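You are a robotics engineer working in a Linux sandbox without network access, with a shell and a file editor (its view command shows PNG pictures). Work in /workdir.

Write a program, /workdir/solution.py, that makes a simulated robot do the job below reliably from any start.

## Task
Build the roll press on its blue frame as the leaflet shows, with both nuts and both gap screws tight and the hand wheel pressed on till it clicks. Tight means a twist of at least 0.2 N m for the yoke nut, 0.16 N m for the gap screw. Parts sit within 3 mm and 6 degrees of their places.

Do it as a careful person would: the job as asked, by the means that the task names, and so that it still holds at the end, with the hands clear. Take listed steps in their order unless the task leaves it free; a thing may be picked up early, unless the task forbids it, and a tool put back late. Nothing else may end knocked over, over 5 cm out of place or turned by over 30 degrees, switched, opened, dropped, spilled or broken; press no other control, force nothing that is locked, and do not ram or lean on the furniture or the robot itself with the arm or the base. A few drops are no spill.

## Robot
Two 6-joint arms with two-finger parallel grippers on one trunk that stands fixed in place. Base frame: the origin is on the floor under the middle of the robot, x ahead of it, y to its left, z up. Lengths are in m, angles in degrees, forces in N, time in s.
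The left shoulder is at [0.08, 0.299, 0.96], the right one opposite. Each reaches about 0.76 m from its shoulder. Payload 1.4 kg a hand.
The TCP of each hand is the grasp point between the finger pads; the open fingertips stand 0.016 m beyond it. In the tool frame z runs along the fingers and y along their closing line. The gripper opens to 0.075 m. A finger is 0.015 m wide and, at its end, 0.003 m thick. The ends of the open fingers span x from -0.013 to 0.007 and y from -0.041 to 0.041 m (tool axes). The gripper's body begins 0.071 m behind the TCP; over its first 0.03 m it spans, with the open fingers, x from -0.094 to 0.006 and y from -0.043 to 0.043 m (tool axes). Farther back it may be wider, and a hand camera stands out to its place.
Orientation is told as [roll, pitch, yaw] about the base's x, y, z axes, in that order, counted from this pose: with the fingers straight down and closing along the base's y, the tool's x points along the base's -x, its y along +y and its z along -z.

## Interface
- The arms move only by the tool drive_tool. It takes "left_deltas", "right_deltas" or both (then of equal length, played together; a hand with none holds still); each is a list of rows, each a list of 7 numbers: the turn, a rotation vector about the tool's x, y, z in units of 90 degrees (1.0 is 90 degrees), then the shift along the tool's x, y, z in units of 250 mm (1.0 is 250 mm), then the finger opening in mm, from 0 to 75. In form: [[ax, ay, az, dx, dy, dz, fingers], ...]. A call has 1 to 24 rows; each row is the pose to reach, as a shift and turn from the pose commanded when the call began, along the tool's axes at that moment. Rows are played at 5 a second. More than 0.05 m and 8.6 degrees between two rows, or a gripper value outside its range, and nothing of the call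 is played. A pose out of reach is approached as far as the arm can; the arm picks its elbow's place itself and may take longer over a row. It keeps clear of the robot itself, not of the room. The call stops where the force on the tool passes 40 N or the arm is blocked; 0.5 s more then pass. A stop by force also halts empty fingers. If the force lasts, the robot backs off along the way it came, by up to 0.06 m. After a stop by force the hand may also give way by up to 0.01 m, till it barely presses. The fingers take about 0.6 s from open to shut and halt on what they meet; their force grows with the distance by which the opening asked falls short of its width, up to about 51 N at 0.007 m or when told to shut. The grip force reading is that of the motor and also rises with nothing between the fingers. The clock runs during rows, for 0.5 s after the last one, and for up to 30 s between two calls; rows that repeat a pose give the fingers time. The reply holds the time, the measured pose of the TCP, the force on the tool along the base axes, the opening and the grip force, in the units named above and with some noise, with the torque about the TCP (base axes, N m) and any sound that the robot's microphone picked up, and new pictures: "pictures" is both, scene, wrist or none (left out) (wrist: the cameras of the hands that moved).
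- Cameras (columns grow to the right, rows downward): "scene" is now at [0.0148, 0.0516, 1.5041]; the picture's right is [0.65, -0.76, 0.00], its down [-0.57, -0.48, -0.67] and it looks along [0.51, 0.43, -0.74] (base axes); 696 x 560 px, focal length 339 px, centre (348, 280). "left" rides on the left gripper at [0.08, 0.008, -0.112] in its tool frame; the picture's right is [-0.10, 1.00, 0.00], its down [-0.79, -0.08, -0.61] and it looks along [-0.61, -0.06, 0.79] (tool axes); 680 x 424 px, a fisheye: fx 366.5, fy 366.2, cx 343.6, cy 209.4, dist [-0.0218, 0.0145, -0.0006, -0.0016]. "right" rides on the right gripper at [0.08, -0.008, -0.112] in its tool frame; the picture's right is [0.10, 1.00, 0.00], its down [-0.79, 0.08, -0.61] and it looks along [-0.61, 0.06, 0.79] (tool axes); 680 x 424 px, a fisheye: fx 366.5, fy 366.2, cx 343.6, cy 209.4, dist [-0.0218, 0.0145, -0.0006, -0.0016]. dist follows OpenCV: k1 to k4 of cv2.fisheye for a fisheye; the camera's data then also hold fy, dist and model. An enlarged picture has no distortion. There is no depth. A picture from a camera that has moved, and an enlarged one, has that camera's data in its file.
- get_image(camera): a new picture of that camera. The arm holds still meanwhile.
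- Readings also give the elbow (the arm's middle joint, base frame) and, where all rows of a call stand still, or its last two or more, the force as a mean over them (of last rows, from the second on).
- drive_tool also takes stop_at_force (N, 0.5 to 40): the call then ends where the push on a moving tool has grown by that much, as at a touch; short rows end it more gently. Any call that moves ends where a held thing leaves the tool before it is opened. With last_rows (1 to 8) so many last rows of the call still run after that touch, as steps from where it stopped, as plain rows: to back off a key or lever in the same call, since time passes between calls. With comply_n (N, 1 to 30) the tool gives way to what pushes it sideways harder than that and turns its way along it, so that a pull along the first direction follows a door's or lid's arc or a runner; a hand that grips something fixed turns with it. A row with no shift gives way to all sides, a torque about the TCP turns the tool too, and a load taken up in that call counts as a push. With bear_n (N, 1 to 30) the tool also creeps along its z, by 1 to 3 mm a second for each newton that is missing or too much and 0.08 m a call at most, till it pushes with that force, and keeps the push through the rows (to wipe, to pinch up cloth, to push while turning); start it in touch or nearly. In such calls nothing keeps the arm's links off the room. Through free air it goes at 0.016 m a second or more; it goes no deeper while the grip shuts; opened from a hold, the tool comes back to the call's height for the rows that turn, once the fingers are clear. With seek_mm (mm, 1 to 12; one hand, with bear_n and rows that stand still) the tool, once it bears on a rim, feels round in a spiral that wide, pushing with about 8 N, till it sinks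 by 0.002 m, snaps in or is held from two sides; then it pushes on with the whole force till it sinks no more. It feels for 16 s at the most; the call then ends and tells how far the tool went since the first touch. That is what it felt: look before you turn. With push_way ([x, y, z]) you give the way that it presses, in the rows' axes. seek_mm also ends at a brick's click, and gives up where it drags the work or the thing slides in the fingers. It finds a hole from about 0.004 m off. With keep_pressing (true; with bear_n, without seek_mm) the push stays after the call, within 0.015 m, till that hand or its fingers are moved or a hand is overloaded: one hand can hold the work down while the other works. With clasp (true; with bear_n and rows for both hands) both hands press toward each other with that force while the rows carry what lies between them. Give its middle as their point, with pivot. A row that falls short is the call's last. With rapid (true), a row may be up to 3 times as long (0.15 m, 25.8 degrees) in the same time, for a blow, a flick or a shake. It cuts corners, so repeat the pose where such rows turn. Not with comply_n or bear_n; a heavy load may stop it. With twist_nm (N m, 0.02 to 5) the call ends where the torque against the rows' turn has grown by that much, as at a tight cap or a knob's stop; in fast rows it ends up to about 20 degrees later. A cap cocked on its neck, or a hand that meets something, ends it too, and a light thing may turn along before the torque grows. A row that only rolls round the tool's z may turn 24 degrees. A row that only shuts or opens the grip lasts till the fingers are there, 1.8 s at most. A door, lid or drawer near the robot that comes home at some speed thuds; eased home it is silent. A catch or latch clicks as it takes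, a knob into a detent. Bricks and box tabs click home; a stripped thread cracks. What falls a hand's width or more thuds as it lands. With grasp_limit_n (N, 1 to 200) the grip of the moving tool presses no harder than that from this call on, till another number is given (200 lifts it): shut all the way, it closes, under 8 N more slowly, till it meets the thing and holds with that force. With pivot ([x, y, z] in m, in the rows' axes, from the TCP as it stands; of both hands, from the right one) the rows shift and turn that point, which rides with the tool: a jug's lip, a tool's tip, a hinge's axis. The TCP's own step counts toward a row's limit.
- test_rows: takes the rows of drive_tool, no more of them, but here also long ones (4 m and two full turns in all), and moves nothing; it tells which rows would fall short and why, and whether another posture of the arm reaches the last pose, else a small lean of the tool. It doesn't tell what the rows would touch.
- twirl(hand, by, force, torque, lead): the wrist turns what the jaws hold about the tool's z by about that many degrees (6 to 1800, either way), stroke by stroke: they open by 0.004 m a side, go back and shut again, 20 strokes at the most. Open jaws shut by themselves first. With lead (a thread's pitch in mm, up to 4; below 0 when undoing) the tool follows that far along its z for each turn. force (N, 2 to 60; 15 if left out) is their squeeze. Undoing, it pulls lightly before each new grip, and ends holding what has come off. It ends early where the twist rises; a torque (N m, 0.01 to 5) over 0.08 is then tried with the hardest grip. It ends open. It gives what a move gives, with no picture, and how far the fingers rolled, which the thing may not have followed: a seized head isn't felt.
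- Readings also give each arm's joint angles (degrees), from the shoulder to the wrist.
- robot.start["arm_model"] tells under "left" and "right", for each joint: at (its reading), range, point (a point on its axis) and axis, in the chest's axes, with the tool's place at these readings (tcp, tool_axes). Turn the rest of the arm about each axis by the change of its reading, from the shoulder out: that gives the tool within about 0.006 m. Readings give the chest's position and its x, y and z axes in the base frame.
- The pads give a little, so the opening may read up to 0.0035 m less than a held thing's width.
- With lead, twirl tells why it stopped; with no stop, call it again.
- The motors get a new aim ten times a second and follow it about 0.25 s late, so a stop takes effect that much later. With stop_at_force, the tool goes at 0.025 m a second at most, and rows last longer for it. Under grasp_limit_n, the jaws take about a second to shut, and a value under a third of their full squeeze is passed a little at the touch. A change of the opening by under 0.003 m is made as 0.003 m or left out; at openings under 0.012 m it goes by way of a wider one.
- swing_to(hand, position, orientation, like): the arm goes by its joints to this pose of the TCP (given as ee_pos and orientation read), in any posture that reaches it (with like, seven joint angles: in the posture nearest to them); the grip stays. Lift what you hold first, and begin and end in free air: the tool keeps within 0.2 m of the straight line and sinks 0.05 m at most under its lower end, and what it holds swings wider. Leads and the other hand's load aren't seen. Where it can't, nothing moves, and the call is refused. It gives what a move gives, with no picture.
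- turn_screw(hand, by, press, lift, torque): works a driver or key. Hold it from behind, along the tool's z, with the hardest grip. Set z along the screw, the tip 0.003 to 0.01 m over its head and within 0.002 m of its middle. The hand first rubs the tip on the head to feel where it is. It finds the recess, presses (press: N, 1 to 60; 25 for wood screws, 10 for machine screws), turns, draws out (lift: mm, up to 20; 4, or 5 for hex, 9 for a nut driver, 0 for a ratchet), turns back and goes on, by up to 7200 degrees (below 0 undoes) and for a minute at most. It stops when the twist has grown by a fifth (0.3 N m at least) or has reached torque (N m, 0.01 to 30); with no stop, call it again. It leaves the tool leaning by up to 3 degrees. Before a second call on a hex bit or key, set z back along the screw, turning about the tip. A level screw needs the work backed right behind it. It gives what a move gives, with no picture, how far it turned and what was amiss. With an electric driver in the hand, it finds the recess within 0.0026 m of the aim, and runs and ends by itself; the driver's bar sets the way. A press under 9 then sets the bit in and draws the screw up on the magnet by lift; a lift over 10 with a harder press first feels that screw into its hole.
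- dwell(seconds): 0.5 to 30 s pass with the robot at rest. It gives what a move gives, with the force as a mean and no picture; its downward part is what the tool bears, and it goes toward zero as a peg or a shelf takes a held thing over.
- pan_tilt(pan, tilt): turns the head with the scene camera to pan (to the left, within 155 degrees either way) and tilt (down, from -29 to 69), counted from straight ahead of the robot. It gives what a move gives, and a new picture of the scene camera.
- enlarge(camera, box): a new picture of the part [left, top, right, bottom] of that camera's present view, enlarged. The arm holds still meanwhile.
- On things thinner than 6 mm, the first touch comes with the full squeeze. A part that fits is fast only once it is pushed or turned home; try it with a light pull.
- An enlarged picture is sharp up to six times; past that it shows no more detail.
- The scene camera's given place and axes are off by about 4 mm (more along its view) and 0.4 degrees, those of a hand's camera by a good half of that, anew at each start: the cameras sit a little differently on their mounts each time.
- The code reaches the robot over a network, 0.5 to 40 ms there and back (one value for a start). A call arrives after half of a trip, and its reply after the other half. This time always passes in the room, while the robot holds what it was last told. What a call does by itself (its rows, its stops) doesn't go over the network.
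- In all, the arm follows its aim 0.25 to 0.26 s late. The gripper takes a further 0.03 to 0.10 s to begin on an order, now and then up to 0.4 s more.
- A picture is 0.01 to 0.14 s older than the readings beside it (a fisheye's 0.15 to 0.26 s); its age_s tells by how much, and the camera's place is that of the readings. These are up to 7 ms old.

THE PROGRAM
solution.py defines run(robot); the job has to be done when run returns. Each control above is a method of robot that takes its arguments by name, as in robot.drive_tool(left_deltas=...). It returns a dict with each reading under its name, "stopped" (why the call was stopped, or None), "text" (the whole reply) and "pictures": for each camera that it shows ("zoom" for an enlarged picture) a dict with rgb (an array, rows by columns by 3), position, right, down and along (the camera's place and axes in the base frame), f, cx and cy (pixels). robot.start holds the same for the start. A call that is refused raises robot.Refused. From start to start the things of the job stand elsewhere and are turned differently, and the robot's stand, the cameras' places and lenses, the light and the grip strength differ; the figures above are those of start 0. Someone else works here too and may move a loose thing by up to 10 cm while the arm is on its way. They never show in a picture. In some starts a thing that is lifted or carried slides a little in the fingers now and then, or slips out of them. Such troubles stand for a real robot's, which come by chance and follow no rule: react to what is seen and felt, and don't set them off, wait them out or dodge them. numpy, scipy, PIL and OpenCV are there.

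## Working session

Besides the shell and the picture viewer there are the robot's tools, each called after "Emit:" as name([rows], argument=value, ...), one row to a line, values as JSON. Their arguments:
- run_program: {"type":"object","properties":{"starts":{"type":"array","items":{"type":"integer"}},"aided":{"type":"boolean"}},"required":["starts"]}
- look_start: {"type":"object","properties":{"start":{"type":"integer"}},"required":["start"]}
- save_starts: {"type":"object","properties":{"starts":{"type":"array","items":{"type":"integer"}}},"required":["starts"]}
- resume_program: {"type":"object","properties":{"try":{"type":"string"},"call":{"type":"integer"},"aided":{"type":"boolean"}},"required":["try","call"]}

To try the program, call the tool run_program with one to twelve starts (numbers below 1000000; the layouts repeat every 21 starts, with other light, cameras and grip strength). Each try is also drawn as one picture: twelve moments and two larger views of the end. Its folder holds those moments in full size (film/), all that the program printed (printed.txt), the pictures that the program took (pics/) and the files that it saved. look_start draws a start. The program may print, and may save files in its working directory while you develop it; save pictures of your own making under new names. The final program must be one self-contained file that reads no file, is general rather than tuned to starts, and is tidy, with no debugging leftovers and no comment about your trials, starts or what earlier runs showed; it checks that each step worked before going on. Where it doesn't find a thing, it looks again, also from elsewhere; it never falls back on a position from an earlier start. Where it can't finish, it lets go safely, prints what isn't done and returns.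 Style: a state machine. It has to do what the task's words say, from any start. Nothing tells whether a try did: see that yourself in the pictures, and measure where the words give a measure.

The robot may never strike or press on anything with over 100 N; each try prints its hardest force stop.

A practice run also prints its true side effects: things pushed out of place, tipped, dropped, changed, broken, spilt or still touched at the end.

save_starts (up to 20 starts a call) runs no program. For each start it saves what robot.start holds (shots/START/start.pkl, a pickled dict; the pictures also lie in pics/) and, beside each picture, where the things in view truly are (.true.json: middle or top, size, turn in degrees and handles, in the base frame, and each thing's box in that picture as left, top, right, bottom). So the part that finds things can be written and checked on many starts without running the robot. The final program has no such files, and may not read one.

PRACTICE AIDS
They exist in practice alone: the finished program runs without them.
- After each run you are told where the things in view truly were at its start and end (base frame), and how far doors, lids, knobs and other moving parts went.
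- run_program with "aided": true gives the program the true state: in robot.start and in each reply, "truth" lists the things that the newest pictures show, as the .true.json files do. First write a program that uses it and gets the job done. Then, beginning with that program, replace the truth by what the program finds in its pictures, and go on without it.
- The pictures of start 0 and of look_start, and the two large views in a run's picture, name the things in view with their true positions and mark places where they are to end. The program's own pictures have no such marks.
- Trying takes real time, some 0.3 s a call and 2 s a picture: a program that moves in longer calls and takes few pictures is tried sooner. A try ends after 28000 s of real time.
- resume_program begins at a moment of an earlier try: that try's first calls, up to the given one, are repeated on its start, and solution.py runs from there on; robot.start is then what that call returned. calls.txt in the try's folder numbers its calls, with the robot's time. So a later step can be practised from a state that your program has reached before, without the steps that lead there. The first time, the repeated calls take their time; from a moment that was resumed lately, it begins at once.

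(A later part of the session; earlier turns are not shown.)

```bash
cd /workdir; cat src/f_arm.py; cat src/e_parts.py
```

```text
# ---------------------------------------------------------------- moving an arm

class Trouble(Exception):
    """A step did not work."""


FRICTION = np.array([0.42, 0.34, 0.1, 0.85, 0.88, 0.9]) * DEG  # how far each joint trails its aim, unloaded
FRICTION_RISE = np.array([0.12, 0.117, 0.155, 0.33, 0.33, 0.33]) * DEG  # and how much farther for each N m
MASSES = [(1, (0, 0, 0.13), 1.47), (2, (0.12, 0, 0.054), 0.98), (3, (0.055, 0, 0), 0.47), (4, (0.03, 0, 0), 0.4),
          (5, (0.09, 0, -0.005), 0.75)]  # link, place on it, kg
STIFFNESS = np.array([80.0, 80, 80, 10, 10, 10])  # of the motors, N m per radian
RIGIDITY = np.array([1500.0, 1500, 1500, 400, 200, 200])  # of the links, whose bending no reading shows
PLAY = 0.21 * DEG  # half of the first joint's backlash, which no reading shows either
SCATTER = np.array([0.2, 0.25, 0.2, 0.2, 0.15, 0.15]) * DEG  # of a joint's smallest moves
STRAIGHTEST = FOREARM_BEND + 15 * DEG
USUAL = np.array([0, 27, 94, 61, 90, 0]) * DEG
JOINT = np.eye(6)

# What the pictures teach about an arm: where its base stands, the errors of its joint readings, the error
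# of its camera's mount, a rest that changes with the posture, and where the first joint lies in its backlash.
BASE, OFFSETS, LENS, LOCAL, SLACK = slice(0, 3), slice(3, 9), slice(9, 15), slice(15, 21), 21
DOUBTS = np.r_[[8 * MM] * 3, np.array([1.5, 1.5, 1.5, 4, 3, 3]) * DEG, [2.5 * MM] * 3, [0.3 * DEG] * 3,
               [1.2 * MM] * 3, [0.2 * DEG] * 3, 0.15 * DEG]


class Load:
    """A part in a hand: its width between the fingers, and its pose as the hand camera sees it."""

    def __init__(self, kind, width, seen):
        self.kind, self.width, self.seen = kind, width, seen


class Arm:
    """One arm in the press frame's coordinates. It aims past each joint's friction, and learns its own errors."""

    def __init__(self, robot, hand):
        self.robot, self.hand, self.base = robot, hand, np.eye(4)
        self.lens = View(robot.start["pictures"][hand])
        self.mount = inv(read_pose(robot.start, hand)) @ self.lens.told
        self.state, self.doubt = np.zeros(len(DOUBTS)), np.diag(DOUBTS ** 2)
        self.q, self.sag = read_joints(robot.start, hand), np.zeros(6)
        self.aim, self.aim_known = forward(hand, self.q), False
        self.opening, self.load, self.weight, self.centre = 75 * MM, None, 0.0, np.zeros(3)
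        self.trims = np.zeros((2, 6))  # what the friction differs by, for rising and for falling angles
        self.heard = ""
        self.note(robot.start)

    # ---- where it is

    def stand(self, base):
        """Set where the robot stands. The readings are made to fit best in the usual posture, whatever the joints' errors."""
        self.base = base
        mix = np.eye(len(DOUBTS))
        mix[BASE, OFFSETS] = -self.slopes(USUAL)[:3]
        self.doubt = mix @ np.diag(DOUBTS ** 2) @ mix.T

    def angles(self, state=None):
        return self.q + self.sag + (self.state if state is None else state)[SLACK] * JOINT[0]

    def tool(self, q=None, state=None):
        q, x = self.angles(state) if q is None else q, self.state if state is None else state
        return shifted(step_pose(self.base @ forward(self.hand, q + x[OFFSETS]), x[LOCAL]), x[BASE])

    def eye(self, state=None):
        """The camera's pose in tool axes."""
        return step_pose(self.mount, (self.state if state is None else state)[LENS])

    def camera(self, state=None):
        return self.tool(state=state) @ self.eye(state)

    def solve(self, T):
        """The joint angles for a tool pose or for many, and how far they keep from their limits (below 0: out of reach)."""
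        x = self.state
        q, span = inverse(self.hand, inv(self.base) @ step_pose(shifted(T, -x[BASE]), -x[LOCAL]))
        q = q - x[OFFSETS]
        room = np.minimum(q - JOINT_RANGE[:, 0], JOINT_RANGE[:, 1] - q).min(-1)
        return q, np.min([room, q[..., 2] - STRAIGHTEST, 100 * (UPPER_ARM + FOREARM - 1 * MM - span)], 0)

    def slopes(self, q, point=None):
        """How a point of the tool and the tool's axes move with the joints, in the frame's axes."""
        J = np.kron(np.eye(2), self.base[:3, :3]) @ jacobian(self.hand, q + self.state[OFFSETS])
        if point is not None:
            J[:3] -= skew(point - self.tool(q)[:3, 3]) @ J[3:]
        return J

    def effort(self, q, push=0.0):
        """The joints' torques for the load in the hand and for a push (force and torque) of the tool."""
        lift = self.weight * EZ
        return self.slopes(q).T @ (np.r_[lift, np.cross(self.tool(q)[:3, :3] @ self.centre, lift)] + push)

    def friction(self, q, push=0.0):
        frames, axes = links(self.hand, q + self.state[OFFSETS])
        torques = self.effort(q, push)
        for link, place, mass in MASSES:
            for j in range(link + 1):
                torques[j] += np.cross(apply(frames[link], place) - frames[j][:3, 3], 9.81 * mass * EZ) @ axes[j]
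        return FRICTION + FRICTION_RISE * np.abs(torques) + (self.trims[0] - self.trims[1]) / 2

    def note(self, reply, way=()):
        """Take in a reply; `way` lists the first joint's angles on the way there."""
        q = read_joints(reply, self.hand)
        turns = np.diff([self.q[0], *way, q[0]])
        keep = np.ones(len(DOUBTS))
        keep[LOCAL] = np.exp(-norm(q - self.q))
        self.state = self.state * keep
        for turn in turns:
            slack = self.state[SLACK]
            self.state[SLACK] = np.clip(slack - turn, min(slack, -PLAY), max(slack, PLAY))
        if np.abs(turns[-3:]).max() > 1.5 * DEG:
            self.state[SLACK] *= 0.3
        keep[SLACK] = np.exp(-(np.abs(turns).sum() / (0.8 * DEG)) ** 2)
        self.doubt = self.doubt * np.outer(keep, keep) + np.diag((1 - keep ** 2) * DOUBTS ** 2)
        self.q, self.sag, self.width = q, -self.effort(q) / RIGIDITY, reply[self.hand + "_grip_width"]
        self.force = self.base[:3, :3] @ reply.get(self.hand + "_mean force", reply[self.hand + "_ft_force"])
        self.torque = self.base[:3, :3] @ reply[self.hand + "_ft_torque"]
        self.stopped = reply.get("stopped")
        self.heard += str(reply.get("heard", ""))
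        if self.stopped:
            self.aim, self.aim_known = forward(self.hand, q), False
        if self.load and (self.width < 3 * MM or "left the tool" in str(self.stopped)):
            self.unload()
            raise Trouble("a part slipped out of the fingers")
        if self.load and self.width < self.load.width - 6 * MM:
            self.load.width = self.width
            raise Trouble("a part turned in the fingers")

    # ---- what it holds

    def take(self, kind, hold):
        """The fingers have shut on a part, with the tool at `hold` in the part's axes."""
        self.load = Load(kind, self.width, inv(hold @ self.eye()))
        self.weight, self.centre = kind.weight, apply(inv(hold), kind.centre)

    def unload(self):
        self.load, self.weight = None, 0.0

    def hold(self):
        return inv(self.eye() @ self.load.seen)

    def held(self):
        return self.camera() @ self.load.seen

    # ---- moving

    def swing(self, q):
        """Go by the robot's own path."""
        T = forward(self.hand, q)
        reply = self.robot.swing_to(hand=self.hand, position=T[:3, 3].tolist(), orientation=told_orientation(T))
        self.aim, self.aim_known = T, True
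        self.note(reply)

    def anchor(self):
        """After a stop the motors' aim is not known: set it anew."""
        if not self.aim_known:
            self.swing(self.resting(self.angles()))

    def wait(self):
        self.note(self.robot.dwell(seconds=0.7))

    def send(self, aims, way=(), openings=None, **options):
        """Play aims for the motors, one a row; rows are added where they lie too far apart."""
        longest = np.array([48 * MM, 8.3 * DEG]) * (3 if options.get("rapid") else 1)
        last, rows = self.aim, []
        for q, opening in zip(aims, openings or [self.opening] * len(aims)):
            step = pose_step(last, forward(self.hand, q))
            n = int(max(np.linalg.norm(step.reshape(2, 3), axis=1) / longest)) + 1
            rows += [(step_pose(last, step * (i + 1) / n), opening) for i in range(n)]
            last = rows[-1][0]
        for chunk in np.array_split(range(len(rows)), (len(rows) + 23) // 24):
            steps = [(pose_step(self.aim, rows[i][0]), rows[i][1]) for i in chunk]
            deltas = [np.r_[step[3:] / (90 * DEG), step[:3] / 0.25, opening / MM].tolist() for step, opening in steps]
            self.aim, self.opening = rows[chunk[-1]]
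            self.note(self.robot.drive_tool(**{self.hand + "_deltas": deltas}, **options), way)
            way = ()
            if self.stopped:
                break

    def resting(self, q):
        """The aim under which the joints stay at these angles. Friction bears part of a heavy load."""
        effort = self.effort(q)
        borne = 0.5 * ramp(self.weight, 4, 6) * np.sign(effort) * self.friction(q) * (0, 1, 1, 1, 0, 0)
        return self.aiming(q, 0) - borne

    def aiming(self, q, way, push=0.0):
        """The aim under which the joints, each moving its way, come to these angles."""
        return q + self.effort(q) / RIGIDITY + self.effort(q, push) / STIFFNESS + self.trims.mean(0) + way * self.friction(q, push)

    def leading(self, route, push=0.0):
        """For the steps of a route: which way each joint goes, the motors' angles, and the aims that bring them there."""
        steps = np.diff(route, axis=0)
        ways = np.sign(steps) * (np.abs(steps) > 0.01 * DEG) * (np.ptp(route, axis=0) > 0.04 * DEG)
        for before, way in zip(ways, ways[1:]):
            way[way == 0] = before[way == 0]
        motors = route[1:] + np.where(ways[:, :1] == 0, -self.state[SLACK], ways[:, :1] * PLAY) * JOINT[0]
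        return ways, motors, [self.aiming(q, way, push) for q, way in zip(motors, ways)]

    def follow(self, route, push=0.0, free=True, **options):
        """Lead the joints through these angles and leave them free of strain. A free move refines the trims."""
        route = np.vstack([self.angles(), route])
        ways, motors, aims = self.leading(route, push)
        if len(aims) > 1:
            aims = [aims[0] - route[1] + route[0], *aims, aims[-1]]
        self.send([*aims, aims[-1], self.resting(motors[-1])], motors[:-1, 0], **options)
        if free and not self.stopped and np.abs(self.angles() - route[-1]).max() > 2 * DEG:
            self.wait()
        trace("follow", self, route=route, ways=ways, push=push, trims=self.trims.copy())  # DEV
        if free and not self.stopped:
            stuck = np.abs(self.angles() - route[0]) < 0.04 * DEG
            short = np.clip(motors[-1] - self.q - self.sag, -0.5 * DEG, 0.5 * DEG)
            change = (0.5 * short + 0.05 * DEG * stuck * ways[-1]) * (1 if len(ways) == 1 else 0.5)
            self.trims = np.clip(self.trims + change * np.array([ways[-1] > 0, ways[-1] < 0]), -1.2 * DEG, 1.2 * DEG)

    def line(self, T, stride=12 * MM):
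        """The joint angles along the straight way to a pose."""
        start = self.tool()
        step = pose_step(start, T)
        n = int(max(norm(step[:3]) / stride, norm(step[3:]) / (4 * DEG))) + 1
        return [self.solve(step_pose(start, step * (i + 1) / n))[0] for i in range(n)]

    def go(self, T, stride=12 * MM, **options):
        self.follow(self.line(T, stride), **options)

    def miss(self, T, point):
        """The shift of a point that rides with the tool (given at the goal), and the turn, that are left to do."""
        D = T @ inv(self.tool())
        return np.r_[point - apply(inv(D), point), rotvec(D[:3, :3])]

    def settle(self, T, point, weights, tries=8):
        """Creep up on a pose until the weighted miss is under 1, and tell the miss that is left.
        Each move scatters, so few joints take part."""
        for moves in range(tries + 1):
            error = weights @ self.miss(T, point)
            if norm(error) < 1 or moves == tries:
                trace("settled", self, miss=self.miss(T, point), size=norm(error), tries=moves)  # DEV
                return norm(error)
            q = self.angles()
            J = weights @ self.slopes(q, point)
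            choices = []
            for code in range(1, 64):
                part = (code >> np.arange(6)) % 2 > 0
                step = np.zeros(6)
                step[part] = np.linalg.lstsq(J[:, part], error, rcond=None)[0]
                scatter = (J[:, part] * (SCATTER + 0.1 * np.abs(step))[part]) ** 2
                choices.append((norm(error - J @ step) ** 2 + 0.15 * scatter.sum(), code, step))
            self.follow([q + min(choices)[2]])

    def grip(self, opening, **options):
        self.opening = float(np.clip(opening, 0, 75 * MM))
        row = [0.0] * 6 + [self.opening / MM]
        self.note(self.robot.drive_tool(**{self.hand + "_deltas": [row] * 2}, **options))
        trace("grip", self)  # DEV

    # ---- looking

    def picture(self, points, least):
        if points is None:
            return View(self.robot.get_image(camera=self.hand)["pictures"][self.hand], self.camera())
        extent = self.lens.extent
        uv = np.clip(self.lens.at(self.camera()).project(points), 0, extent)
        half = np.clip(np.ptp(uv, axis=0).max(), least, extent[1] - 4) / 2
        middle = np.clip((uv.min(0) + uv.max(0)) / 2, half, extent - half)
        box = np.r_[middle - half, middle + half].astype(int).tolist()
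        return View(self.robot.enlarge(camera=self.hand, box=box)["pictures"]["zoom"], self.camera())

    def look(self, points=None, least=110):
        """A picture of the hand camera at rest: all of it, or enlarged to the part that holds the points."""
        for _ in range(3):
            view = self.picture(points, least)
            drift = pose_step(forward(self.hand, self.q) @ self.mount, view.told)
            if norm(drift[:3]) < 0.6 * MM and norm(drift[3:]) < 0.25 * DEG:
                break
            note("  drift", drift / UNITS)  # DEV
            self.wait()
        return view

    def locate(self, view, shape, T, doubt, blockers, search, least, guesses=()):
        """Fit a thing that stands near the pose T; a good fit also improves the arm's calibration.
        The thing's own doubt grows where it is found unlikely far from T."""
        def apparent(state):
            return view.T @ inv(self.camera(state)) @ T

        def slopes(state):
            at = apparent(state)
            return np.array([pose_step(at, apparent(state + 1e-6 * e)) for e in np.eye(len(state))]).T * 1e6

        H = slopes(self.state)
        prior = np.linalg.inv(H @ self.doubt @ H.T + doubt)
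        fit = search_pose(shape, T, prior, view, blockers, search, guesses)
        if fit.share < least:
            return fit
        step = pose_step(T, fit.T)
        noise = doubt * max(1, step @ prior @ step / 15) ** 2 + np.linalg.inv(fit.info - prior + spread(100, 100)) + np.linalg.inv(spread(0.15, 0.03))
        state = self.state
        for _ in range(3):
            H = slopes(state)
            surprise = np.linalg.solve(H @ self.doubt @ H.T + noise, pose_step(apparent(state), fit.T) + H @ (state - self.state))
            state = self.state + self.doubt @ H.T @ surprise
        trace("locate", self, share=fit.share, step=pose_step(T, fit.T), chi=surprise @ (H @ self.doubt @ H.T + noise) @ surprise)  # DEV
        self.doubt = self.doubt - self.doubt @ H.T @ np.linalg.solve(H @ self.doubt @ H.T + noise, H @ self.doubt)
        self.state = state
        fit.T = self.camera() @ inv(view.T) @ fit.T
        view.T = self.camera()
        return fit
# ---------------------------------------------------------------- kinds of parts

class Rest:
    """A way in which a part lies: its pose over the origin, the turn after which it looks the same again, its stand,
    and whether parts are laid out so."""

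    def __init__(self, T, period, stand, usual):
        self.T, self.period, self.stand, self.usual = T, period, stand, usual


class Grip:
    """The tool's pose in a part's axes, with a spot of the finger pads (x, z) on a point of the part."""

    def __init__(self, point, bearing, tilt, width, cost=0.0, pad=(0, 8), play=6):
        self.T = pose(np.array(point) * MM, tool_axes(tilt * DEG, bearing * DEG)) @ pose((-pad[0] * MM, 0, -pad[1] * MM))
        self.width, self.cost = width * MM, cost
        self.wide, self.loose = min(width + 14, 75) * MM, (width + play) * MM


class Kind:
    """A kind of part. A half turn about each of `flips`, or any turn about `axle`, leaves it as it is; its rim has
    so many `lobes`. It can lie with any of `ups` pointing up, or so high on a stand. A fit is sure from the share `sure`."""

    def __init__(self, name, shape, weight, grips, ups, sure, flips=(), axle=None, lobes=1, stand=None, centre=None):
        self.name, self.shape, self.weight, self.grips, self.sure = name, shape, weight, grips, sure
        self.axle, self.centre = axle, shape.middle if centre is None else centre
        self.spin = np.zeros(6) if axle is None else np.r_[0, 0, 0, axle]
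        self.turns = [np.eye(4)] + [turned(np.eye(4), shape.middle, np.pi * axis) for axis in flips]
        if axle is not None:
            self.turns = [pose(R=rot(a * DEG * axle)) for a in range(0, 360, 6)]
        spins = [pose(R=rot(a * 120 * DEG / lobes * axle)) for a in (-1, 1) if lobes > 1]
        slides = [pose(a * MM * axle) @ spin for a in (-3, 3) for spin in [np.eye(4)] + spins if lobes == TEETH]
        self.spins, self.guesses = spins, spins + slides
        self.holds = np.array([[turn @ grip.T for turn in self.turns] for grip in grips])
        self.rests = [self.lying(unit(up), stand is None and abs(up[2]) == 1) for up in ups]
        if stand is not None:
            self.rests.insert(0, Rest(pose(stand[1] * MM * EZ), self.lying(EZ, True).period, stand[0], True))

    def lying(self, up, usual):
        R = rot(np.arccos(up[2]) * unit(np.cross(up, EZ) + 1e-9 * EY))
        T = pose(R=R) @ pose(-self.shape.middle)
        same = sum(up @ turn[:3, :3] @ up > 0.9999 for turn in self.turns)
        return Rest(shifted(T, -lowest(self.shape, T) * EZ), 2 * np.pi / same, None, usual)

    def own_turn(self, R):
        """The turn nearest to R that leaves the part as it is."""
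        if self.axle is None:
            return max(self.turns, key=lambda turn: np.trace(turn[:3, :3].T @ R))
        u = np.roll(self.axle, 1)
        v = np.cross(self.axle, u)
        return pose(R=rot(self.axle * np.arctan2(v @ R @ u - u @ R @ v, u @ R @ u + v @ R @ v)))

    def freedoms(self, T):
        """The steps that the part can make as it lies, as columns: two shifts, a turn on the bench, and its spin."""
        up, none = T[2, :3], np.zeros(3)
        return np.array([np.r_[T[0, :3], none], np.r_[T[1, :3], none], np.r_[np.cross(self.shape.middle, up), up], self.spin]).T

    def doubt(self, T, shift_mm, turn_deg, height_mm=0.2):
        """The covariance of the pose of a part that lies about at T."""
        F = self.freedoms(T) * (shift_mm * MM, shift_mm * MM, turn_deg * DEG, 8 * DEG)
        return F @ F.T + np.linalg.inv(spread(height_mm, 0.2 + 0.3 * height_mm))

    def levelled(self, T, fitted):
        """The pose nearest to `fitted` in which the part lies as it does at T."""
        for _ in range(2):
            F = self.freedoms(T)
            units = np.r_[1, 1, 1, [self.shape.size] * 3]
            x, y, turn, spin = np.linalg.lstsq(F * units[:, None], pose_step(T, fitted) * units, rcond=1e-4)[0]
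            T = shifted(turned(T, apply(T, self.shape.middle), turn * EZ), (x, y, 0)) @ pose(R=rot(spin * F[3:, 3]))
        return T


def pinches(bearing, width, middle, spots, step=5, **options):
    """Grips from all round the closing line on the spots (x, y, z, cost), each from its own side of the part's middle."""
    return [Grip(spot[:3], bearing, tilt, width, spot[3], **options) for spot in spots for tilt in range(-180, 180, step)
            if np.subtract(spot[:3], middle) @ tool_axes(tilt * DEG, bearing * DEG)[:, 2] < 3]


def bearing_grips(high, faces):
    """On the side faces near a face that is given as (height, way into the part); or on the ends of a flange."""
    spots = [(0, 5, 0)] + [(i * x, depth, cost) for x, depth, cost in ((6, 4.5, 0.2), (11, 3.5, 0.6), (9, 0, 1)) for i in (-1, 1)]
    sides = [(x, 0, z + way * depth, cost) for z, way in faces for x, depth, cost in spots]
    flanges = [(0, y, z + way * 5, MAKESHIFT) for z, way in faces for y in (-9, 9)]
    return pinches(0, 25, (0, 0, high / 2), sides) + pinches(90, 39.4, (0, 0, high / 2), flanges)


def roll_kind(name, long_end, weight, centre):
    grips = [Grip((0, 8, 0), bearing, tilt, 32.8, abs(tilt) / 60, (-3, 4)) for bearing in (-90, 90) for tilt in range(-10, 41, 10)]
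    return Kind(name, roll_shape(long_end), weight, grips, [(0, -0.015, 1)], 0.35, (), EY, TEETH, (RACK, 31), centre * MM * EY)


def yoke_grips():
    tilts = range(-20, 71, 5)
    bar = [Grip((0, y, 12), bearing, tilt, 24.2, abs(y) / 15) for y in (0, -18, 18) for bearing in (-90, 90) for tilt in tilts]
    return bar + [Grip((x, y, 12), bearing, tilt, 24, 1.5) for x in (-26, 26) for y in (-66, 66) for bearing in (0, 180) for tilt in tilts]


def table_grips():
    """On the rails, the tray's ends or the foot. The grips on a far corner of the rails reach down behind the yoke."""
    rails = [(0, 0, 32, 0)] + [(i * x, 0, z, cost) for x, z, cost in ((9, 33, 0.3), (16, 35, 1)) for i in (-1, 1)]
    corner = [Grip((20.9, 0, 36.8), 0, tilt, 54, 1.5, (2.3, 11), 3.2) for tilt in range(36, 56)]
    ends = pinches(90, 41.8, (0, 0, 20), [(0, y, 32, 1.5) for y in (0, -18, 18)])
    foot = [g for bearing, width in ((0, 40), (90, 20)) for g in pinches(bearing, width, (0, 0, 20), [(0, 0, 6, MAKESHIFT)])]
    return pinches(0, 54, (0, 0, 20), rails) + corner + ends + foot


MAKESHIFT = 2.0  # a grip that costs this much serves only to lay a part down differently
HALF = Kind("half bearing", bearing_shape(HALF_HIGH, False), 1.0, bearing_grips(HALF_HIGH, [(HALF_HIGH, -1), (0, 1)]),
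            [EZ, -EZ, EX, EY], 0.55, [EZ])
DOUBLE = Kind("double bearing", bearing_shape(DOUBLE_HIGH, True), 2.0, bearing_grips(DOUBLE_HIGH, [(DOUBLE_HIGH, -1)]),
              [EZ, EX, EY], 0.55, [EX, EY, EZ])
LOWER_ROLL, UPPER_ROLL = roll_kind("lower roll", False, 6.7, 9), roll_kind("upper roll", True, 6.9, 6)
YOKE = Kind("yoke", add_yoke(Shape(1.8), 0).done(), 5.3, yoke_grips(), [EZ], 0.5)
NUT = Kind("yoke nut", nut_shape(), 0.5, pinches(0, 23.2, (0, 0, 10.5), [(0, 0, 13.5, 0), (0, 0, 8, 0.5)], pad=(1, 10)),
           [EZ, -EZ, EX], 0.42, (), EZ)
SCREW = Kind("gap screw", screw_shape(), 0.5, pinches(0, 30.2, (0, 0, 44), [(0, 0, 46, 0), (0, 0, 40, 1)]),
             [(1, 0, 0.3), EX, -EZ], 0.42, (), EZ, 12, (SCREW_BLOCK, 4))
TABLE = Kind("feed table", table_shape(), 0.5, table_grips(), [EZ, -EZ, (1, 0, 0.392), (0, 1, 0.252)], 0.4, [EZ])
WHEEL = Kind("hand wheel", wheel_shape(), 0.5, pinches(90, 60.8, (0, 10, 0), [(0, 7, 0, 0), (0, 16, 0, 1)], 10, pad=(-3, 4)),
             [EY, -EY, EZ, (0, -1, 0.98)], 0.45, (), EY, 14, (CRADLE, 36))
KINDS = [HALF, DOUBLE, LOWER_ROLL, UPPER_ROLL, YOKE, NUT, SCREW, TABLE, WHEEL]
ROLLS, THREADED = (LOWER_ROLL, UPPER_ROLL), (NUT, SCREW)
```

```bash
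cd /workdir; cat src/h_plan.py
```

```text
# ---------------------------------------------------------------- what goes where

class Seat:
    """A place for a part. Counted back along `way`: from where it comes straight on, where it meets its guides,
    and how far short it may be let go."""

    def __init__(self, kind, name, T, approach, entry=0.0, drop=0.0, way=-EZ):
        self.kind, self.name, self.T, self.way = kind, name, T, way
        self.approach, self.entry, self.drop = approach * MM, entry * MM, drop * MM

    def at(self, rise):
        return shifted(self.T, -rise * self.way)

    def rise(self, T):
        """How far short of the seat the part is at T."""
        return float((apply(self.T, self.kind.shape.middle) - apply(T, self.kind.shape.middle)) @ self.way)

    def tip(self, rise):
        """The point of the part that must find the guides."""
        T, shape = self.at(rise), self.kind.shape
        lead = 0 if self.kind in ROLLS else ((shape.cloud - shape.middle) @ (self.way @ T[:3, :3])).max()
        return apply(T, shape.middle) + lead * self.way


def press_seats():
    """The seats in the order of the leaflet."""
    lower, upper = SILL_TOP + HALF_HIGH, SILL_TOP + HALF_HIGH + DOUBLE_HIGH
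    yoke_top, over = POST_TOP + YOKE_HIGH, turned(np.eye(4), HALF.shape.middle, np.pi * EY)

    def seat(kind, name, x, y, z, clear, guides, drop=0, turn=np.eye(4)):
        return Seat(kind, name, pose(np.array([x, y, z]) * MM) @ turn, clear - z, guides - z, drop)

    def pair(kind, name, x, z, guides, drop=0, turn=np.eye(4)):
        return [seat(kind, f"{side} {name}", -s * x, s * STAND_Y, z, STUD_TOP + 8, guides, drop, turn) for side, s in SIDE.items()]

    return [*pair(HALF, "lower half bearing", 0, SILL_TOP, POST_TOP, 45),
            seat(LOWER_ROLL, "lower roll", 0, 0, lower, STUD_TOP + 16, lower + 7),
            *pair(DOUBLE, "double bearing", 0, lower, POST_TOP, 28),
            seat(UPPER_ROLL, "upper roll", 0, 0, upper, STUD_TOP + 16, upper + 7),
            *pair(HALF, "upper half bearing", 0, upper, POST_TOP, 13, over),
            seat(YOKE, "yoke", 0, 0, POST_TOP, STUD_TOP + 20, STUD_TOP, 5),
            *pair(NUT, "yoke nut", STUD_X, yoke_top, STUD_TOP),
            *pair(SCREW, "gap screw", 0, upper + HALF_HIGH, yoke_top),
            seat(TABLE, "rear feed table", BLOCK_X, 0, BLOCK_TOP, 85, PEG_TOP, 7.5),
            seat(TABLE, "front feed table", -BLOCK_X, 0, BLOCK_TOP, 55, PEG_TOP, 5),
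            Seat(WHEEL, "hand wheel", pose(np.array([0, -HUB_SEAT - HUB_END, upper]) * MM), SHAFT_END - HUB_SEAT + 10,
                 SHAFT_END - HUB_SEAT, 0, EY)]


class Bench:
    """What stands where: the press as far as it is built, the loose parts, their stands, the leaflet, the robot's chest."""

    def __init__(self, base):
        self.base = base
        self.press, self.parts, self.stands = [(FRAME, np.eye(4))], [], []
        self.top = list(FRAME.cloud[:4, :2])  # points that are known to lie on the bench

    def add(self, part):
        self.parts.append(part)
        self.top.append(part.middle()[:2])
        place = footing(part.T)
        if part.stand and all(norm((place - T)[:3, 3]) > 15 * MM for _, T in self.stands):
            self.stands.append((part.stand, place))

    def visible(self, without=None):
        return self.press + self.stands + [(p.kind.shape, p.T) for p in self.parts if p is not without]

    def solids(self, without=None):
        return self.visible(without) + [(LEAFLET, np.eye(4)), (CHEST, self.base)]

    def free_spots(self, size, without, count=6):
        """Places with room for a part of this size, well apart, the roomiest first."""
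        hull = cv2.convexHull(np.float32(self.top))
        grid = np.stack(np.meshgrid(*[np.arange(*span, 0.015) for span in BENCH_AREA.T]), -1).reshape(-1, 2)
        grid = grid[[cv2.pointPolygonTest(hull, tuple(p), True) > 0.01 for p in grid]]
        taken = np.vstack([apply(T, shape.skin)[:, :2] for shape, T in self.visible(without)])
        room = np.where((np.abs(grid) < FRAME.high[:2]).all(1), 0, cKDTree(taken).query(grid)[0])
        spots = []
        for i in np.argsort(0.15 * grid[:, 0] - np.minimum(room, size + 0.05)):
            if room[i] > min(size, 0.035) + 0.01 and all(norm(grid[i] - spot[:2]) > 0.07 for spot in spots):
                spots.append(np.r_[grid[i], 0])
        return spots[:count]


# ---------------------------------------------------------------- choosing arms and grips

FIRST_STROKE = 60 * DEG  # the least turn that the hand which brings a nut or screw must give it


def posture_cost(arm, tools, steps):
    """For many tool poses: the cost of standing in each, and after each of the steps; inf where out of reach."""
    room = np.min([arm.solve(step @ tools)[1] for step in steps], 0)
    tilt = np.arctan2(-tools[..., 2, 0], -tools[..., 2, 2]) / DEG
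    cost = 2 * (1 - ramp(room, 0, 15 * DEG)) ** 2 + 2 * tools[..., 2, 1] ** 2
    return np.where(room < 0, np.inf, cost + 1.5 * (np.maximum(tilt - 20, 0) / 35) ** 2 + np.maximum(10 - tilt, 0) / 60)


def crowding(least, limit):
    """The cost of passing so near to something."""
    return np.inf if least < limit else 3 * max(0, 1 - least / (6 * MM)) ** 2


def hover_over(kind):
    """How far the hand rises from a grip until the part, or the fingers, are clear."""
    return {SCREW: 40, WHEEL: 55, YOKE: 30}.get(kind, 38) * MM


class Station:
    """A pose in which a part is taken or left. Its costs for each arm, grip and turn of the part count the arm's
    posture at first; what the hand may run into is added where a plan asks for it."""

    def __init__(self, arms, kind, T, steps, solids, holds):
        self.arms, self.kind, self.T, self.solids, self.holds = arms, kind, T, solids, holds
        self.costs, self.checked = np.full((len(arms),) + holds.shape[:2], np.inf, np.float32), {}
        tools = T @ holds
        fit = (tools[..., 2, 2] < -0.2) & (np.abs(tools[..., 2, 1]) < 0.65)
        fit[fit] = lowest(hand_shape("left", 0), tools[fit]) > -0.5 * MM
        for costs, arm in zip(self.costs, arms):
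            costs[fit] = posture_cost(arm, tools[fit], steps)

    def check(self, a, g, grip):
        """The full cost of the cheapest turn for an arm and a grip, the hold, and the rise at which to let go."""
        t = int(self.costs[a, g].argmin())
        if (a, g, t) not in self.checked:
            cost, self.checked[a, g, t] = self.hindrance(self.arms[a].hand, grip, self.holds[g, t])
            self.costs[a, g, t] += cost
        return self.costs[a, g, t], self.holds[g, t], self.checked[a, g, t]

    def best(self, grip):
        """The same for the truly cheapest turn, where there is just one arm and one grip."""
        while (0, 0, self.costs[0, 0].argmin()) not in self.checked:
            self.check(0, 0, grip)
        return self.check(0, 0, grip)


class Spot(Station):
    """A station on the bench."""

    def __init__(self, arms, kind, T, solids, holds, vacant=False):
        super().__init__(arms, kind, T, [np.eye(4), pose(hover_over(kind) * EZ)], solids, holds)
        self.vacant = vacant

    def hindrance(self, hand, grip, hold):
        if self.vacant and gap(self.kind.shape, self.T, self.solids, 10 * MM) < 10 * MM:
            self.costs[:] = np.inf
        shape, T = hand_shape(hand, grip.wide), self.T @ hold
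        least = lowest(shape, T) + 2 * MM
        for rise in (0, 12, 25, 40):
            if least >= 1.5 * MM:
                least = min(least, gap(shape, shifted(T, rise * MM * EZ), self.solids + [(self.kind.shape, self.T)]))
        return crowding(least, 1.5 * MM), 0.0


class Berth(Station):
    """A station in the press. A threaded part must also be turned there."""

    def __init__(self, arms, seat, solids, holds):
        self.seat = seat
        self.turns = [turned(np.eye(4), seat.T[:3, 3], -a * FIRST_STROKE * EZ) for a in (0.5, 1) if seat.kind in THREADED]
        steps = [pose(-rise * seat.way) for rise in (seat.drop / 2, seat.approach)] + self.turns
        super().__init__(arms, seat.kind, seat.T, steps, solids, holds)

    def hindrance(self, hand, grip, hold):
        seat, shape = self.seat, hand_shape(hand, grip.loose)
        limit = -0.5 * MM if seat.kind is TABLE else 1.5 * MM
        least, best = 6 * MM, (np.inf, 0.0)
        rises = np.arange(seat.drop, seat.approach, 12 * MM)[1:]
        for T in [turn @ seat.T for turn in self.turns] + [seat.at(rise) for rise in [seat.drop, *rises, seat.approach]]:
            if least >= limit:
                least = min(least, gap(shape, T @ hold, self.solids))
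        for rise in np.linspace(seat.drop, 0, 1 + min(12, int(seat.drop / MM))):
            if crowding(least, limit) < best[0]:
                least = min(least, gap(shape, seat.at(rise) @ hold, self.solids))
                best = min(best, (crowding(least, limit) + 2 * rise / max(seat.drop, MM), rise))
        return best


class Move:
    """An arm takes a part with a grip and brings it to a seat. `take` and `give` are the tool's poses in the part's axes."""

    def __init__(self, arm, grip, part, take, seat, give, release):
        self.arm, self.grip, self.part, self.take = arm, grip, part, take
        self.seat, self.give, self.release = seat, give, release


def spare_seat(kind, T):
    return Seat(kind, "spare spot", T, hover_over(kind) / MM)


def spare_spots(arms, kind, bench, without, holds):
    """All the ways to lay a part down on a free place of the bench."""
    solids = bench.solids(without)
    return [Spot(arms, kind, pose(at, rot(yaw * EZ)) @ rest.T, solids, holds, True)
            for at in bench.free_spots(kind.shape.size, without) for rest in kind.rests if rest.stand is None
            for yaw in np.arange(0, rest.period - 1e-6, 15 * DEG)]


def cheapest_path(costs, sources, fees, regrip, legs):
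    """From a table of costs by station and by grip, with the goal in its last row: the total, and the legs as
    (station, grip, station), from one of the first `sources` stations. `regrip` is the cost of each further leg."""
    stages = costs[sources:-1]
    ahead, values = [costs[-1] + fees], []
    for _ in range(legs - 1):
        values.append((stages + ahead[-1]).min(1))
        ahead.append((stages + values[-1][:, None]).min(0) + fees + regrip)
    totals = costs[:sources] + np.array(ahead)[:, None]
    left, here, grip = np.unravel_index(totals.argmin(), totals.shape)
    path = []
    for leg in range(left - 1, -1, -1):
        stage = (stages[:, grip] + values[leg]).argmin()
        path.append((here, grip, sources + stage))
        here, grip = sources + stage, (stages[stage] + ahead[leg]).argmin()
    return totals.min(), path + [(here, grip, len(costs) - 1)]


def best_move(arms, parts, seat, bench, failed):
    """The first move on the cheapest way for one of the parts to the seat, or None. A part that no grip takes
    straight there is laid down on the way. Arms and grips that are listed as failed cost more."""
    kind, count, regrip = seat.kind, len(seat.kind.grips), 4 + 0.7 * seat.kind.weight
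    fees = np.float32([grip.cost + 1.5 * failed.count((arm, grip)) for arm in arms for grip in kind.grips])
    stations = [Spot(arms, kind, part.T, bench.solids(part), kind.holds) for part in parts]
    goal = Berth(arms, seat, bench.solids(parts[0] if len(parts) == 1 else None), kind.holds)
    goal.costs[:, [grip.cost >= MAKESHIFT for grip in kind.grips]] = np.inf
    bound, best = 60.0, None
    for legs in (1, 4):
        if legs > 1 and bound > regrip + 4:
            stations += spare_spots(arms, kind, bench, parts[0] if len(parts) == 1 else None, kind.holds)
        row = stations + [goal]
        costs = np.array([station.costs.min(-1).ravel() for station in row])
        for _ in range(1500):
            hope, path = cheapest_path(costs, len(parts), fees, regrip, legs if len(stations) > len(parts) else 1)
            if hope > bound - 0.3 * len(path):
                break
            ends = [[row[i].check(*divmod(k, count), kind.grips[k % count]) for i in (start, end)] for start, k, end in path]
            total = sum(take[0] + give[0] + fees[k] + regrip for (take, give), (_, k, _) in zip(ends, path)) - regrip
            if total < bound:
                (start, k, end), (take, give) = path[0], ends[0]
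                target = seat if row[end] is goal else spare_seat(kind, row[end].T)
                bound, best = total, Move(arms[k // count], kind.grips[k % count], parts[start], take[1], target, *give[1:])
                best.note = round(float(total), 1), [(arms[k // count].hand[0], int(k % count)) for _, k, _ in path], _  # DEV
            for i in {i for start, _, end in path for i in (start, end)}:
                costs[i] = row[i].costs.min(-1).ravel()
    return best


def present_holds(arm):
    return np.array([[turn @ arm.hold() for turn in arm.load.kind.turns]])


def revised_move(move, bench):
    """The move as it must be made with the part as it now lies in the hand; None if it cannot be made so."""
    cost, give, release = Berth([move.arm], move.seat, bench.solids(), present_holds(move.arm)).best(move.grip)
    return Move(move.arm, move.grip, move.part, move.take, move.seat, give, release) if cost < np.inf else None


def best_set_down(move, bench):
    """A move that lays the part, as the arm now holds it, on a free place of the bench, or else back where it was."""
    arm, kind = move.arm, move.part.kind
    spots = spare_spots([arm], kind, bench, None, present_holds(arm))
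    for _ in range(200 * bool(spots)):
        spot = min(spots, key=lambda s: s.costs.min() + 3 * (1 - s.T[2, :3] @ move.part.T[2, :3]))
        hope = spot.costs.min()
        cost, give, _ = spot.best(move.grip)
        if cost < hope + 0.3:
            return Move(arm, move.grip, move.part, move.take, spare_seat(kind, spot.T), give, 0.0)
    return Move(arm, move.grip, move.part, move.take, spare_seat(kind, move.part.T), move.take, 0.0)


class Winding:
    """How an arm turns a threaded part: with this grip, in strokes from the bearing `high` to `low`."""

    def __init__(self, arm, seat, grip, solids):
        self.arm, self.seat, self.grip = arm, seat, grip
        self.bias = np.zeros(3)  # by how much the hand must aim off to take the part in the middle
        shape, best, run = hand_shape(arm.hand, grip.loose), [0.0], []
        for bearing in np.arange(-180, 180, 5) * DEG:
            poses = np.array([self.tool(bearing, rise) for rise in (0, seat.approach)])
            free = arm.solve(poses)[1].min() > 8 * DEG and min(gap(shape, T, solids) for T in poses) > 3 * MM
            run = run + [bearing] if free else []
            best = max(best, run, key=len)
        spare = max(0, best[-1] - best[0] - 130 * DEG) / 2
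        self.low, self.high = best[0] + spare, best[-1] - spare

    def tool(self, bearing, rise):
        return self.seat.at(rise) @ pose(R=rot(bearing * EZ)) @ pose(self.bias) @ self.grip.T

    def arc(self, first, last, rise, stride):
        """The joint angles from one bearing to another, with a gentle start and end."""
        pace = np.r_[0, 0.5, np.ones(max(1, int(abs(last - first) / stride))), 0.5]
        return self.arm.solve(np.array([self.tool(first + (last - first) * s, rise) for s in np.cumsum(pace) / pace.sum()]))[0]


def best_winding(arms, seat, solids):
    """The arm and grip with the longest stroke; of equal ones, the most upright."""
    grips = [g for g in seat.kind.grips if g.cost == 0 and g.T[0, 2] > -0.01 and g.T[2, 2] < -0.3][::2]
    choices = [Winding(arm, seat, grip, solids) for grip in grips for arm in arms]
    return max(choices, key=lambda w: w.high - w.low - 25 * DEG * w.grip.T[0, 2] ** 3)


# ---------------------------------------------------------------- routes

def ascent(arm, q, bodies, height):
    """The joint angles on the way up from q until everything in the hand is above `height`."""
    route = [q]
    while len(route) < 30 and min(lowest(shape, arm.tool(route[-1]) @ place) for shape, place in bodies) < height:
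        q, room = arm.solve(shifted(arm.tool(route[-1]), 10 * MM * EZ))
        route.append(q if room > 3 * DEG else route[-1] - 1 * DEG * JOINT[1])
    return route


def paced(arm, route, stride=32 * MM):
    """The route in even steps, one a row, with a gentle start and end."""
    poses = [arm.tool(q) for q in route]
    steps = np.array([pose_step(a, b) for a, b in zip(poses, poses[1:])]).reshape(-1, 2, 3)
    lengths = np.c_[np.linalg.norm(steps, axis=2) / (stride, 6.5 * DEG), np.abs(np.diff(route, axis=0)) / (6.5 * DEG)]
    along = np.r_[0, np.cumsum(lengths.max(1) + 1e-6)]
    pace = np.ones(int(along[-1] + 2.3))
    pace[[0, -1]] = 0.35
    marks = np.cumsum(pace) / pace.sum() * along[-1]
    return np.array([np.interp(marks, along, joint) for joint in np.transpose(route)]).T


def passage(arm, goal, solids):
    """The lowest route to the joint angles `goal` that keeps the hand and its load clear of the solids."""
    def room(q):
        T = arm.tool(q)
        return min(min(gap(shape, T @ place, solids, 20 * MM), lowest(shape, T @ place)) for shape, place in bodies)

    bodies = [(hand_shape(arm.hand, max(arm.opening, arm.width)), np.eye(4))]
    if arm.load:
        bodies.append((arm.load.kind.shape, inv(arm.hold())))
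    start = arm.angles()
    near = norm((arm.tool(goal) - arm.tool())[:2, 3]) < 50 * MM
    routes = []
    for height in np.array([0] * near + [80, 110, 140, 170, 200, 240]) * MM:
        up, down = ascent(arm, start, bodies, height), ascent(arm, goal, bodies, height)
        across = np.linspace(up[-1], down[-1], 3 + int(np.abs(up[-1] - down[-1]).max() / (2 * DEG)))
        route = up + list(across[1:-1]) + down[::-1]
        least = min(room(q) for q in across)
        routes.append((least, route))
        if least >= (min(room(start), room(goal)) - 1 * MM if height == 0 else 15 * MM):
            return paced(arm, route)
    return paced(arm, max(routes, key=lambda r: r[0])[1])


def vantage(arm, target, solids, turn, least_tilt, distance):
    """A tool pose from which the hand camera looks straight at the target, turned so far from the arm's own
    direction; None if the arm reaches none."""
    toward = target - apply(arm.base, shoulder(arm.hand))
    for tilt in np.arange(least_tilt, 61, 5) * DEG:
        R = tool_axes(tilt, np.arctan2(toward[1], toward[0]) + turn * DEG)
        T = pose(target - R @ (arm.mount[:3, 3] + distance * arm.mount[:3, 2]), R)
        shape = hand_shape(arm.hand, 75 * MM)
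        if arm.solve(T)[1] > 10 * DEG and min(lowest(shape, T), gap(shape, T, solids, 40 * MM)) >= 40 * MM:
            return T
    return None
```

```bash
cd /workdir; sed -n 292,303p src/j_job.py; awk -F'[][ ]' '$2>=920 && $2<=990' runs/036_start12/notes.txt | cut -c1-170 | head -60; ls runs/036_start12 | grep -E '^(s|k|v)' | tr '\n' ' ' | cut -c1-1500
```

```text
        self.sight_press(self.move.arm, self.move.seat, self.move.arm.held(), search)

    def sight_held(self):
        """Fit the held part in a close picture, if need be as one that has slid or turned; tells whether it is seen."""
        arm, kind = self.move.arm, self.move.seat.kind
        T, grip = arm.held(), inv(arm.hold())
        nods = [inv(grip) @ turned(grip, 8 * MM * EZ, a * DEG * EY) for a in (-30, -20, -10, 10, 20, 30)]
        for margin, doubt, guesses in ((4 * MM, spread(2, (0.7, 2, 0.7)), []), (15 * MM, spread((6, 2, 6), (2, 15, 2)), nods)):
            view = arm.look(np.vstack([apply(shifted(T, margin * e), kind.shape.cloud) for e in (EZ, -EZ, EY, -EY, EX, -EX)]), 70)
            info = np.linalg.inv(carried_over(grip, np.linalg.inv(doubt)) + np.outer(kind.spin, kind.spin) * (8 * DEG) ** 2)
            fit = search_pose(kind.shape, T, info, view, self.blockers(arm), margin + MM, kind.guesses + guesses)
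            note("held", round(fit.share, 2), pose_step(T, fit.T) / UNITS)  # DEV
[920 1656s]   drift [-0.3   0.41 -0.47 -0.04  0.01  0.  ]
[922 1657s]   drift [-0.3   0.41 -0.47 -0.04  0.01  0.  ]
[924 1658s]   drift [-0.32  0.42 -0.54 -0.03  0.    0.01]
[925 1660s] held 0.65 [ 0.84  0.59 -0.15 -0.04 -0.2   0.07]
[926 1661s]   settled 1 0.73 [ 0.15 -0.38 -1.34  0.67 -0.02  0.63]
[926 1661s] == insert rear feed table
[928 1663s]   locate 0.36 [-0.23  0.57  0.48 -0.11  0.02 -0.04] chi 1.1
[929 1665s]   settled 1 0.43 [ 0.01  0.27 -0.22 -0.1   0.37  0.28]
[930 1665s]   drift [-0.55  0.45 -0.25 -0.06 -0.   -0.02]
[932 1666s]   drift [-0.54  0.43 -0.27 -0.07  0.   -0.03]
[934 1667s]   drift [-0.54  0.33 -0.27 -0.06  0.   -0.02]
[935 1668s]   poor frame 0.241
[936 1668s]   drift [-0.62  0.39 -0.27 -0.07 -0.01 -0.02]
[938 1670s]   drift [-0.62  0.39 -0.27 -0.06 -0.01 -0.02]
[940 1671s]   drift [-0.63  0.38 -0.26 -0.06 -0.01 -0.02]
[941 1672s]   poor frame 0.277
[941 1672s] TROUBLE the hand camera does not find the frame
[941 1672s] == recover rear feed table
[941 1672s] == put_back rear feed table
[942 1675s] == carry rear feed table
[943 1680s] == lay_down rear feed table
[944 1680s] held 0.78 [ 1.78 -0.14 -0.5  -0.12 -1.19 -0.11]
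[945 1682s]   settled 0 0.79 [ 1.94 -0.9  -0.48 -0.27 -0.38  0.17]
[948 1687s] == choose rear feed table
[948 1687s] plan rear feed table rear  (9.4, [('l', 215)], 30) [ 0.77  0.   -0.64] [ 0.77  0.   -0.64] 4.286
[948 1687s] == pick rear feed table
[950 1689s]   locate 0.77 [-1.92  0.83  0.15  0.02 -0.32 -0.72] chi 1.2
[950 1689s] part feed table 0.77 [-1.62  0.73 -0.    0.01 -0.24 -0.69]
[952 1691s]   locate 0.68 [-0.2   0.06 -0.28  0.   -0.29  0.28] chi 0.8
[952 1691s] part feed table 0.68 [-0.21  0.07 -0.04  0.   -0.21  0.28]
[952 1691s]   settled 0 0.54 [-0.61 -0.39  0.31 -0.2  -0.08  0.13]
[953 1693s] width 53.0 54.0
[954 1695s] == carry rear feed table
[956 1701s]   poor frame 0.224
[957 1701s]   locate 0.48 [-0.29 -0.35  0.35  0.05 -0.02 -0.09] chi 0.3
[958 1701s] held 0.53 [ 0.85  0.02 -0.08 -0.31 -0.2   0.41]
[960 1704s]   settled 2 0.97 [-0.05 -0.65  1.02  0.72 -0.16 -0.59]
[960 1704s] == insert rear feed table
[962 1706s]   locate 0.52 [-0.28  0.72  0.84 -0.08  0.1   0.01] chi 1.6
[964 1710s]   settled 2 0.82 [-0.62  0.49 -1.46  0.09  0.52  0.02]
[965 1710s]   locate 0.57 [ 0.43  0.34  0.06  0.02 -0.03  0.03] chi 0.3
[968 1711s] dive [ 0.77 -0.    7.14  0.33 -0.12  0.09] 2.463 [-2.1   0.99 -1.2 ]
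[969 1712s] dive [ 1.11 -0.11  4.75  0.27 -0.16  0.24] 4.337 [ 1.1 -0.6  0.1]
[971 1712s] == lower rear feed table
[972 1714s] lowered [ 1.43 -1.13  5.11 -0.15 -0.48  0.2 ] 4.286 [ 1.81 -2.19  0.3 ]
[972 1714s] == release rear feed table
[978 1720s] == inspect rear feed table
[979 1720s]   locate 0.51 [-0.3  -0.97  0.68  0.01  0.04 -0.08] chi 1.4
[979 1720s] check rear feed table 0.0 [0. 0. 0. 0. 0. 0.] 0.0 0.0
[979 1720s] == survey rear feed table
[989 1729s] stock 3 of 3 [] [('feed t', [79, 2], 0.76)]
[989 1729s] == choose rear feed table
[989 1729s] plan rear feed table spare (17.8, [('r', 32), ('l', 215)], 32) [ 0.79  0.36 -0.5 ] [ 0.87  0.   -0.5 ] 0.0
[989 1729s] == pick rear feed table
k0870_feedtable.pkl k0878_feedtable.pkl k0895_feedtable.pkl k0906_feedtable.pkl k0908_feedtable.pkl k0919_frame.pkl k0925_feedtable.pkl k0928_frame.pkl k0935_frame.pkl k0941_frame.pkl k0944_feedtable.pkl k0950_feedtable.pkl k0952_feedtable.pkl k0956_frame.pkl k0957_frame.pkl k0958_feedtable.pkl k0962_frame.pkl k0965_frame.pkl k0979_feedtable.pkl k0979_frame.pkl k0997_feedtable.pkl k1005_feedtable.pkl k1017_feedtable.pkl k1026_feedtable.pkl k1031_feedtable.pkl k1036_frame.pkl k1037_feedtable.pkl k1045_frame.pkl k1052_frame.pkl k1059_frame.pkl k1072_frame.pkl k1082_feedtable.pkl k1091_feedtable.pkl k1093_feedtable.pkl k1099_frame.pkl k1100_feedtable.pkl k1109_frame.pkl k1121_frame.pkl k1128_frame.pkl k1135_frame.pkl k1145_feedtable.pkl k1152_feedtable.pkl k1155_feedtable.pkl k1165_frame.pkl k1168_feedtable.pkl k1169_feedtable.pkl k1173_feedtable.pkl k1174_feedtable.pkl k1182_feedtable.pkl k1185_feedtable.pkl k1190_frame.pkl k1195_feedtable.pkl k1200_frame.pkl k1207_frame.pkl k1216_frame.pkl k1223_frame.pkl k1233_feedtable.pkl k1242_feedtable.pkl k1245_feedtable.pkl k1253_frame.pkl k1254_feedtable.pkl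 k1262_frame.pkl k1269_frame.pkl k1276_frame.pkl k1287_frame.pkl k1301_feedtable.pkl k1312_feedtable.pkl k1314_feedtable.pkl k1320_frame.pkl k1321_feedtable.pkl k1331_frame.pkl k1338_frame.pkl k1350_frame.pkl k1357_frame.pkl k1367_feedtable.pkl s0966_scenealign.jpg s0967_handalign.jpg s0970_scenedive.jpg s0971_handdive.jpg s0977_scenerelease.jpg s0978_handrelease.jpg solution.py v09
```

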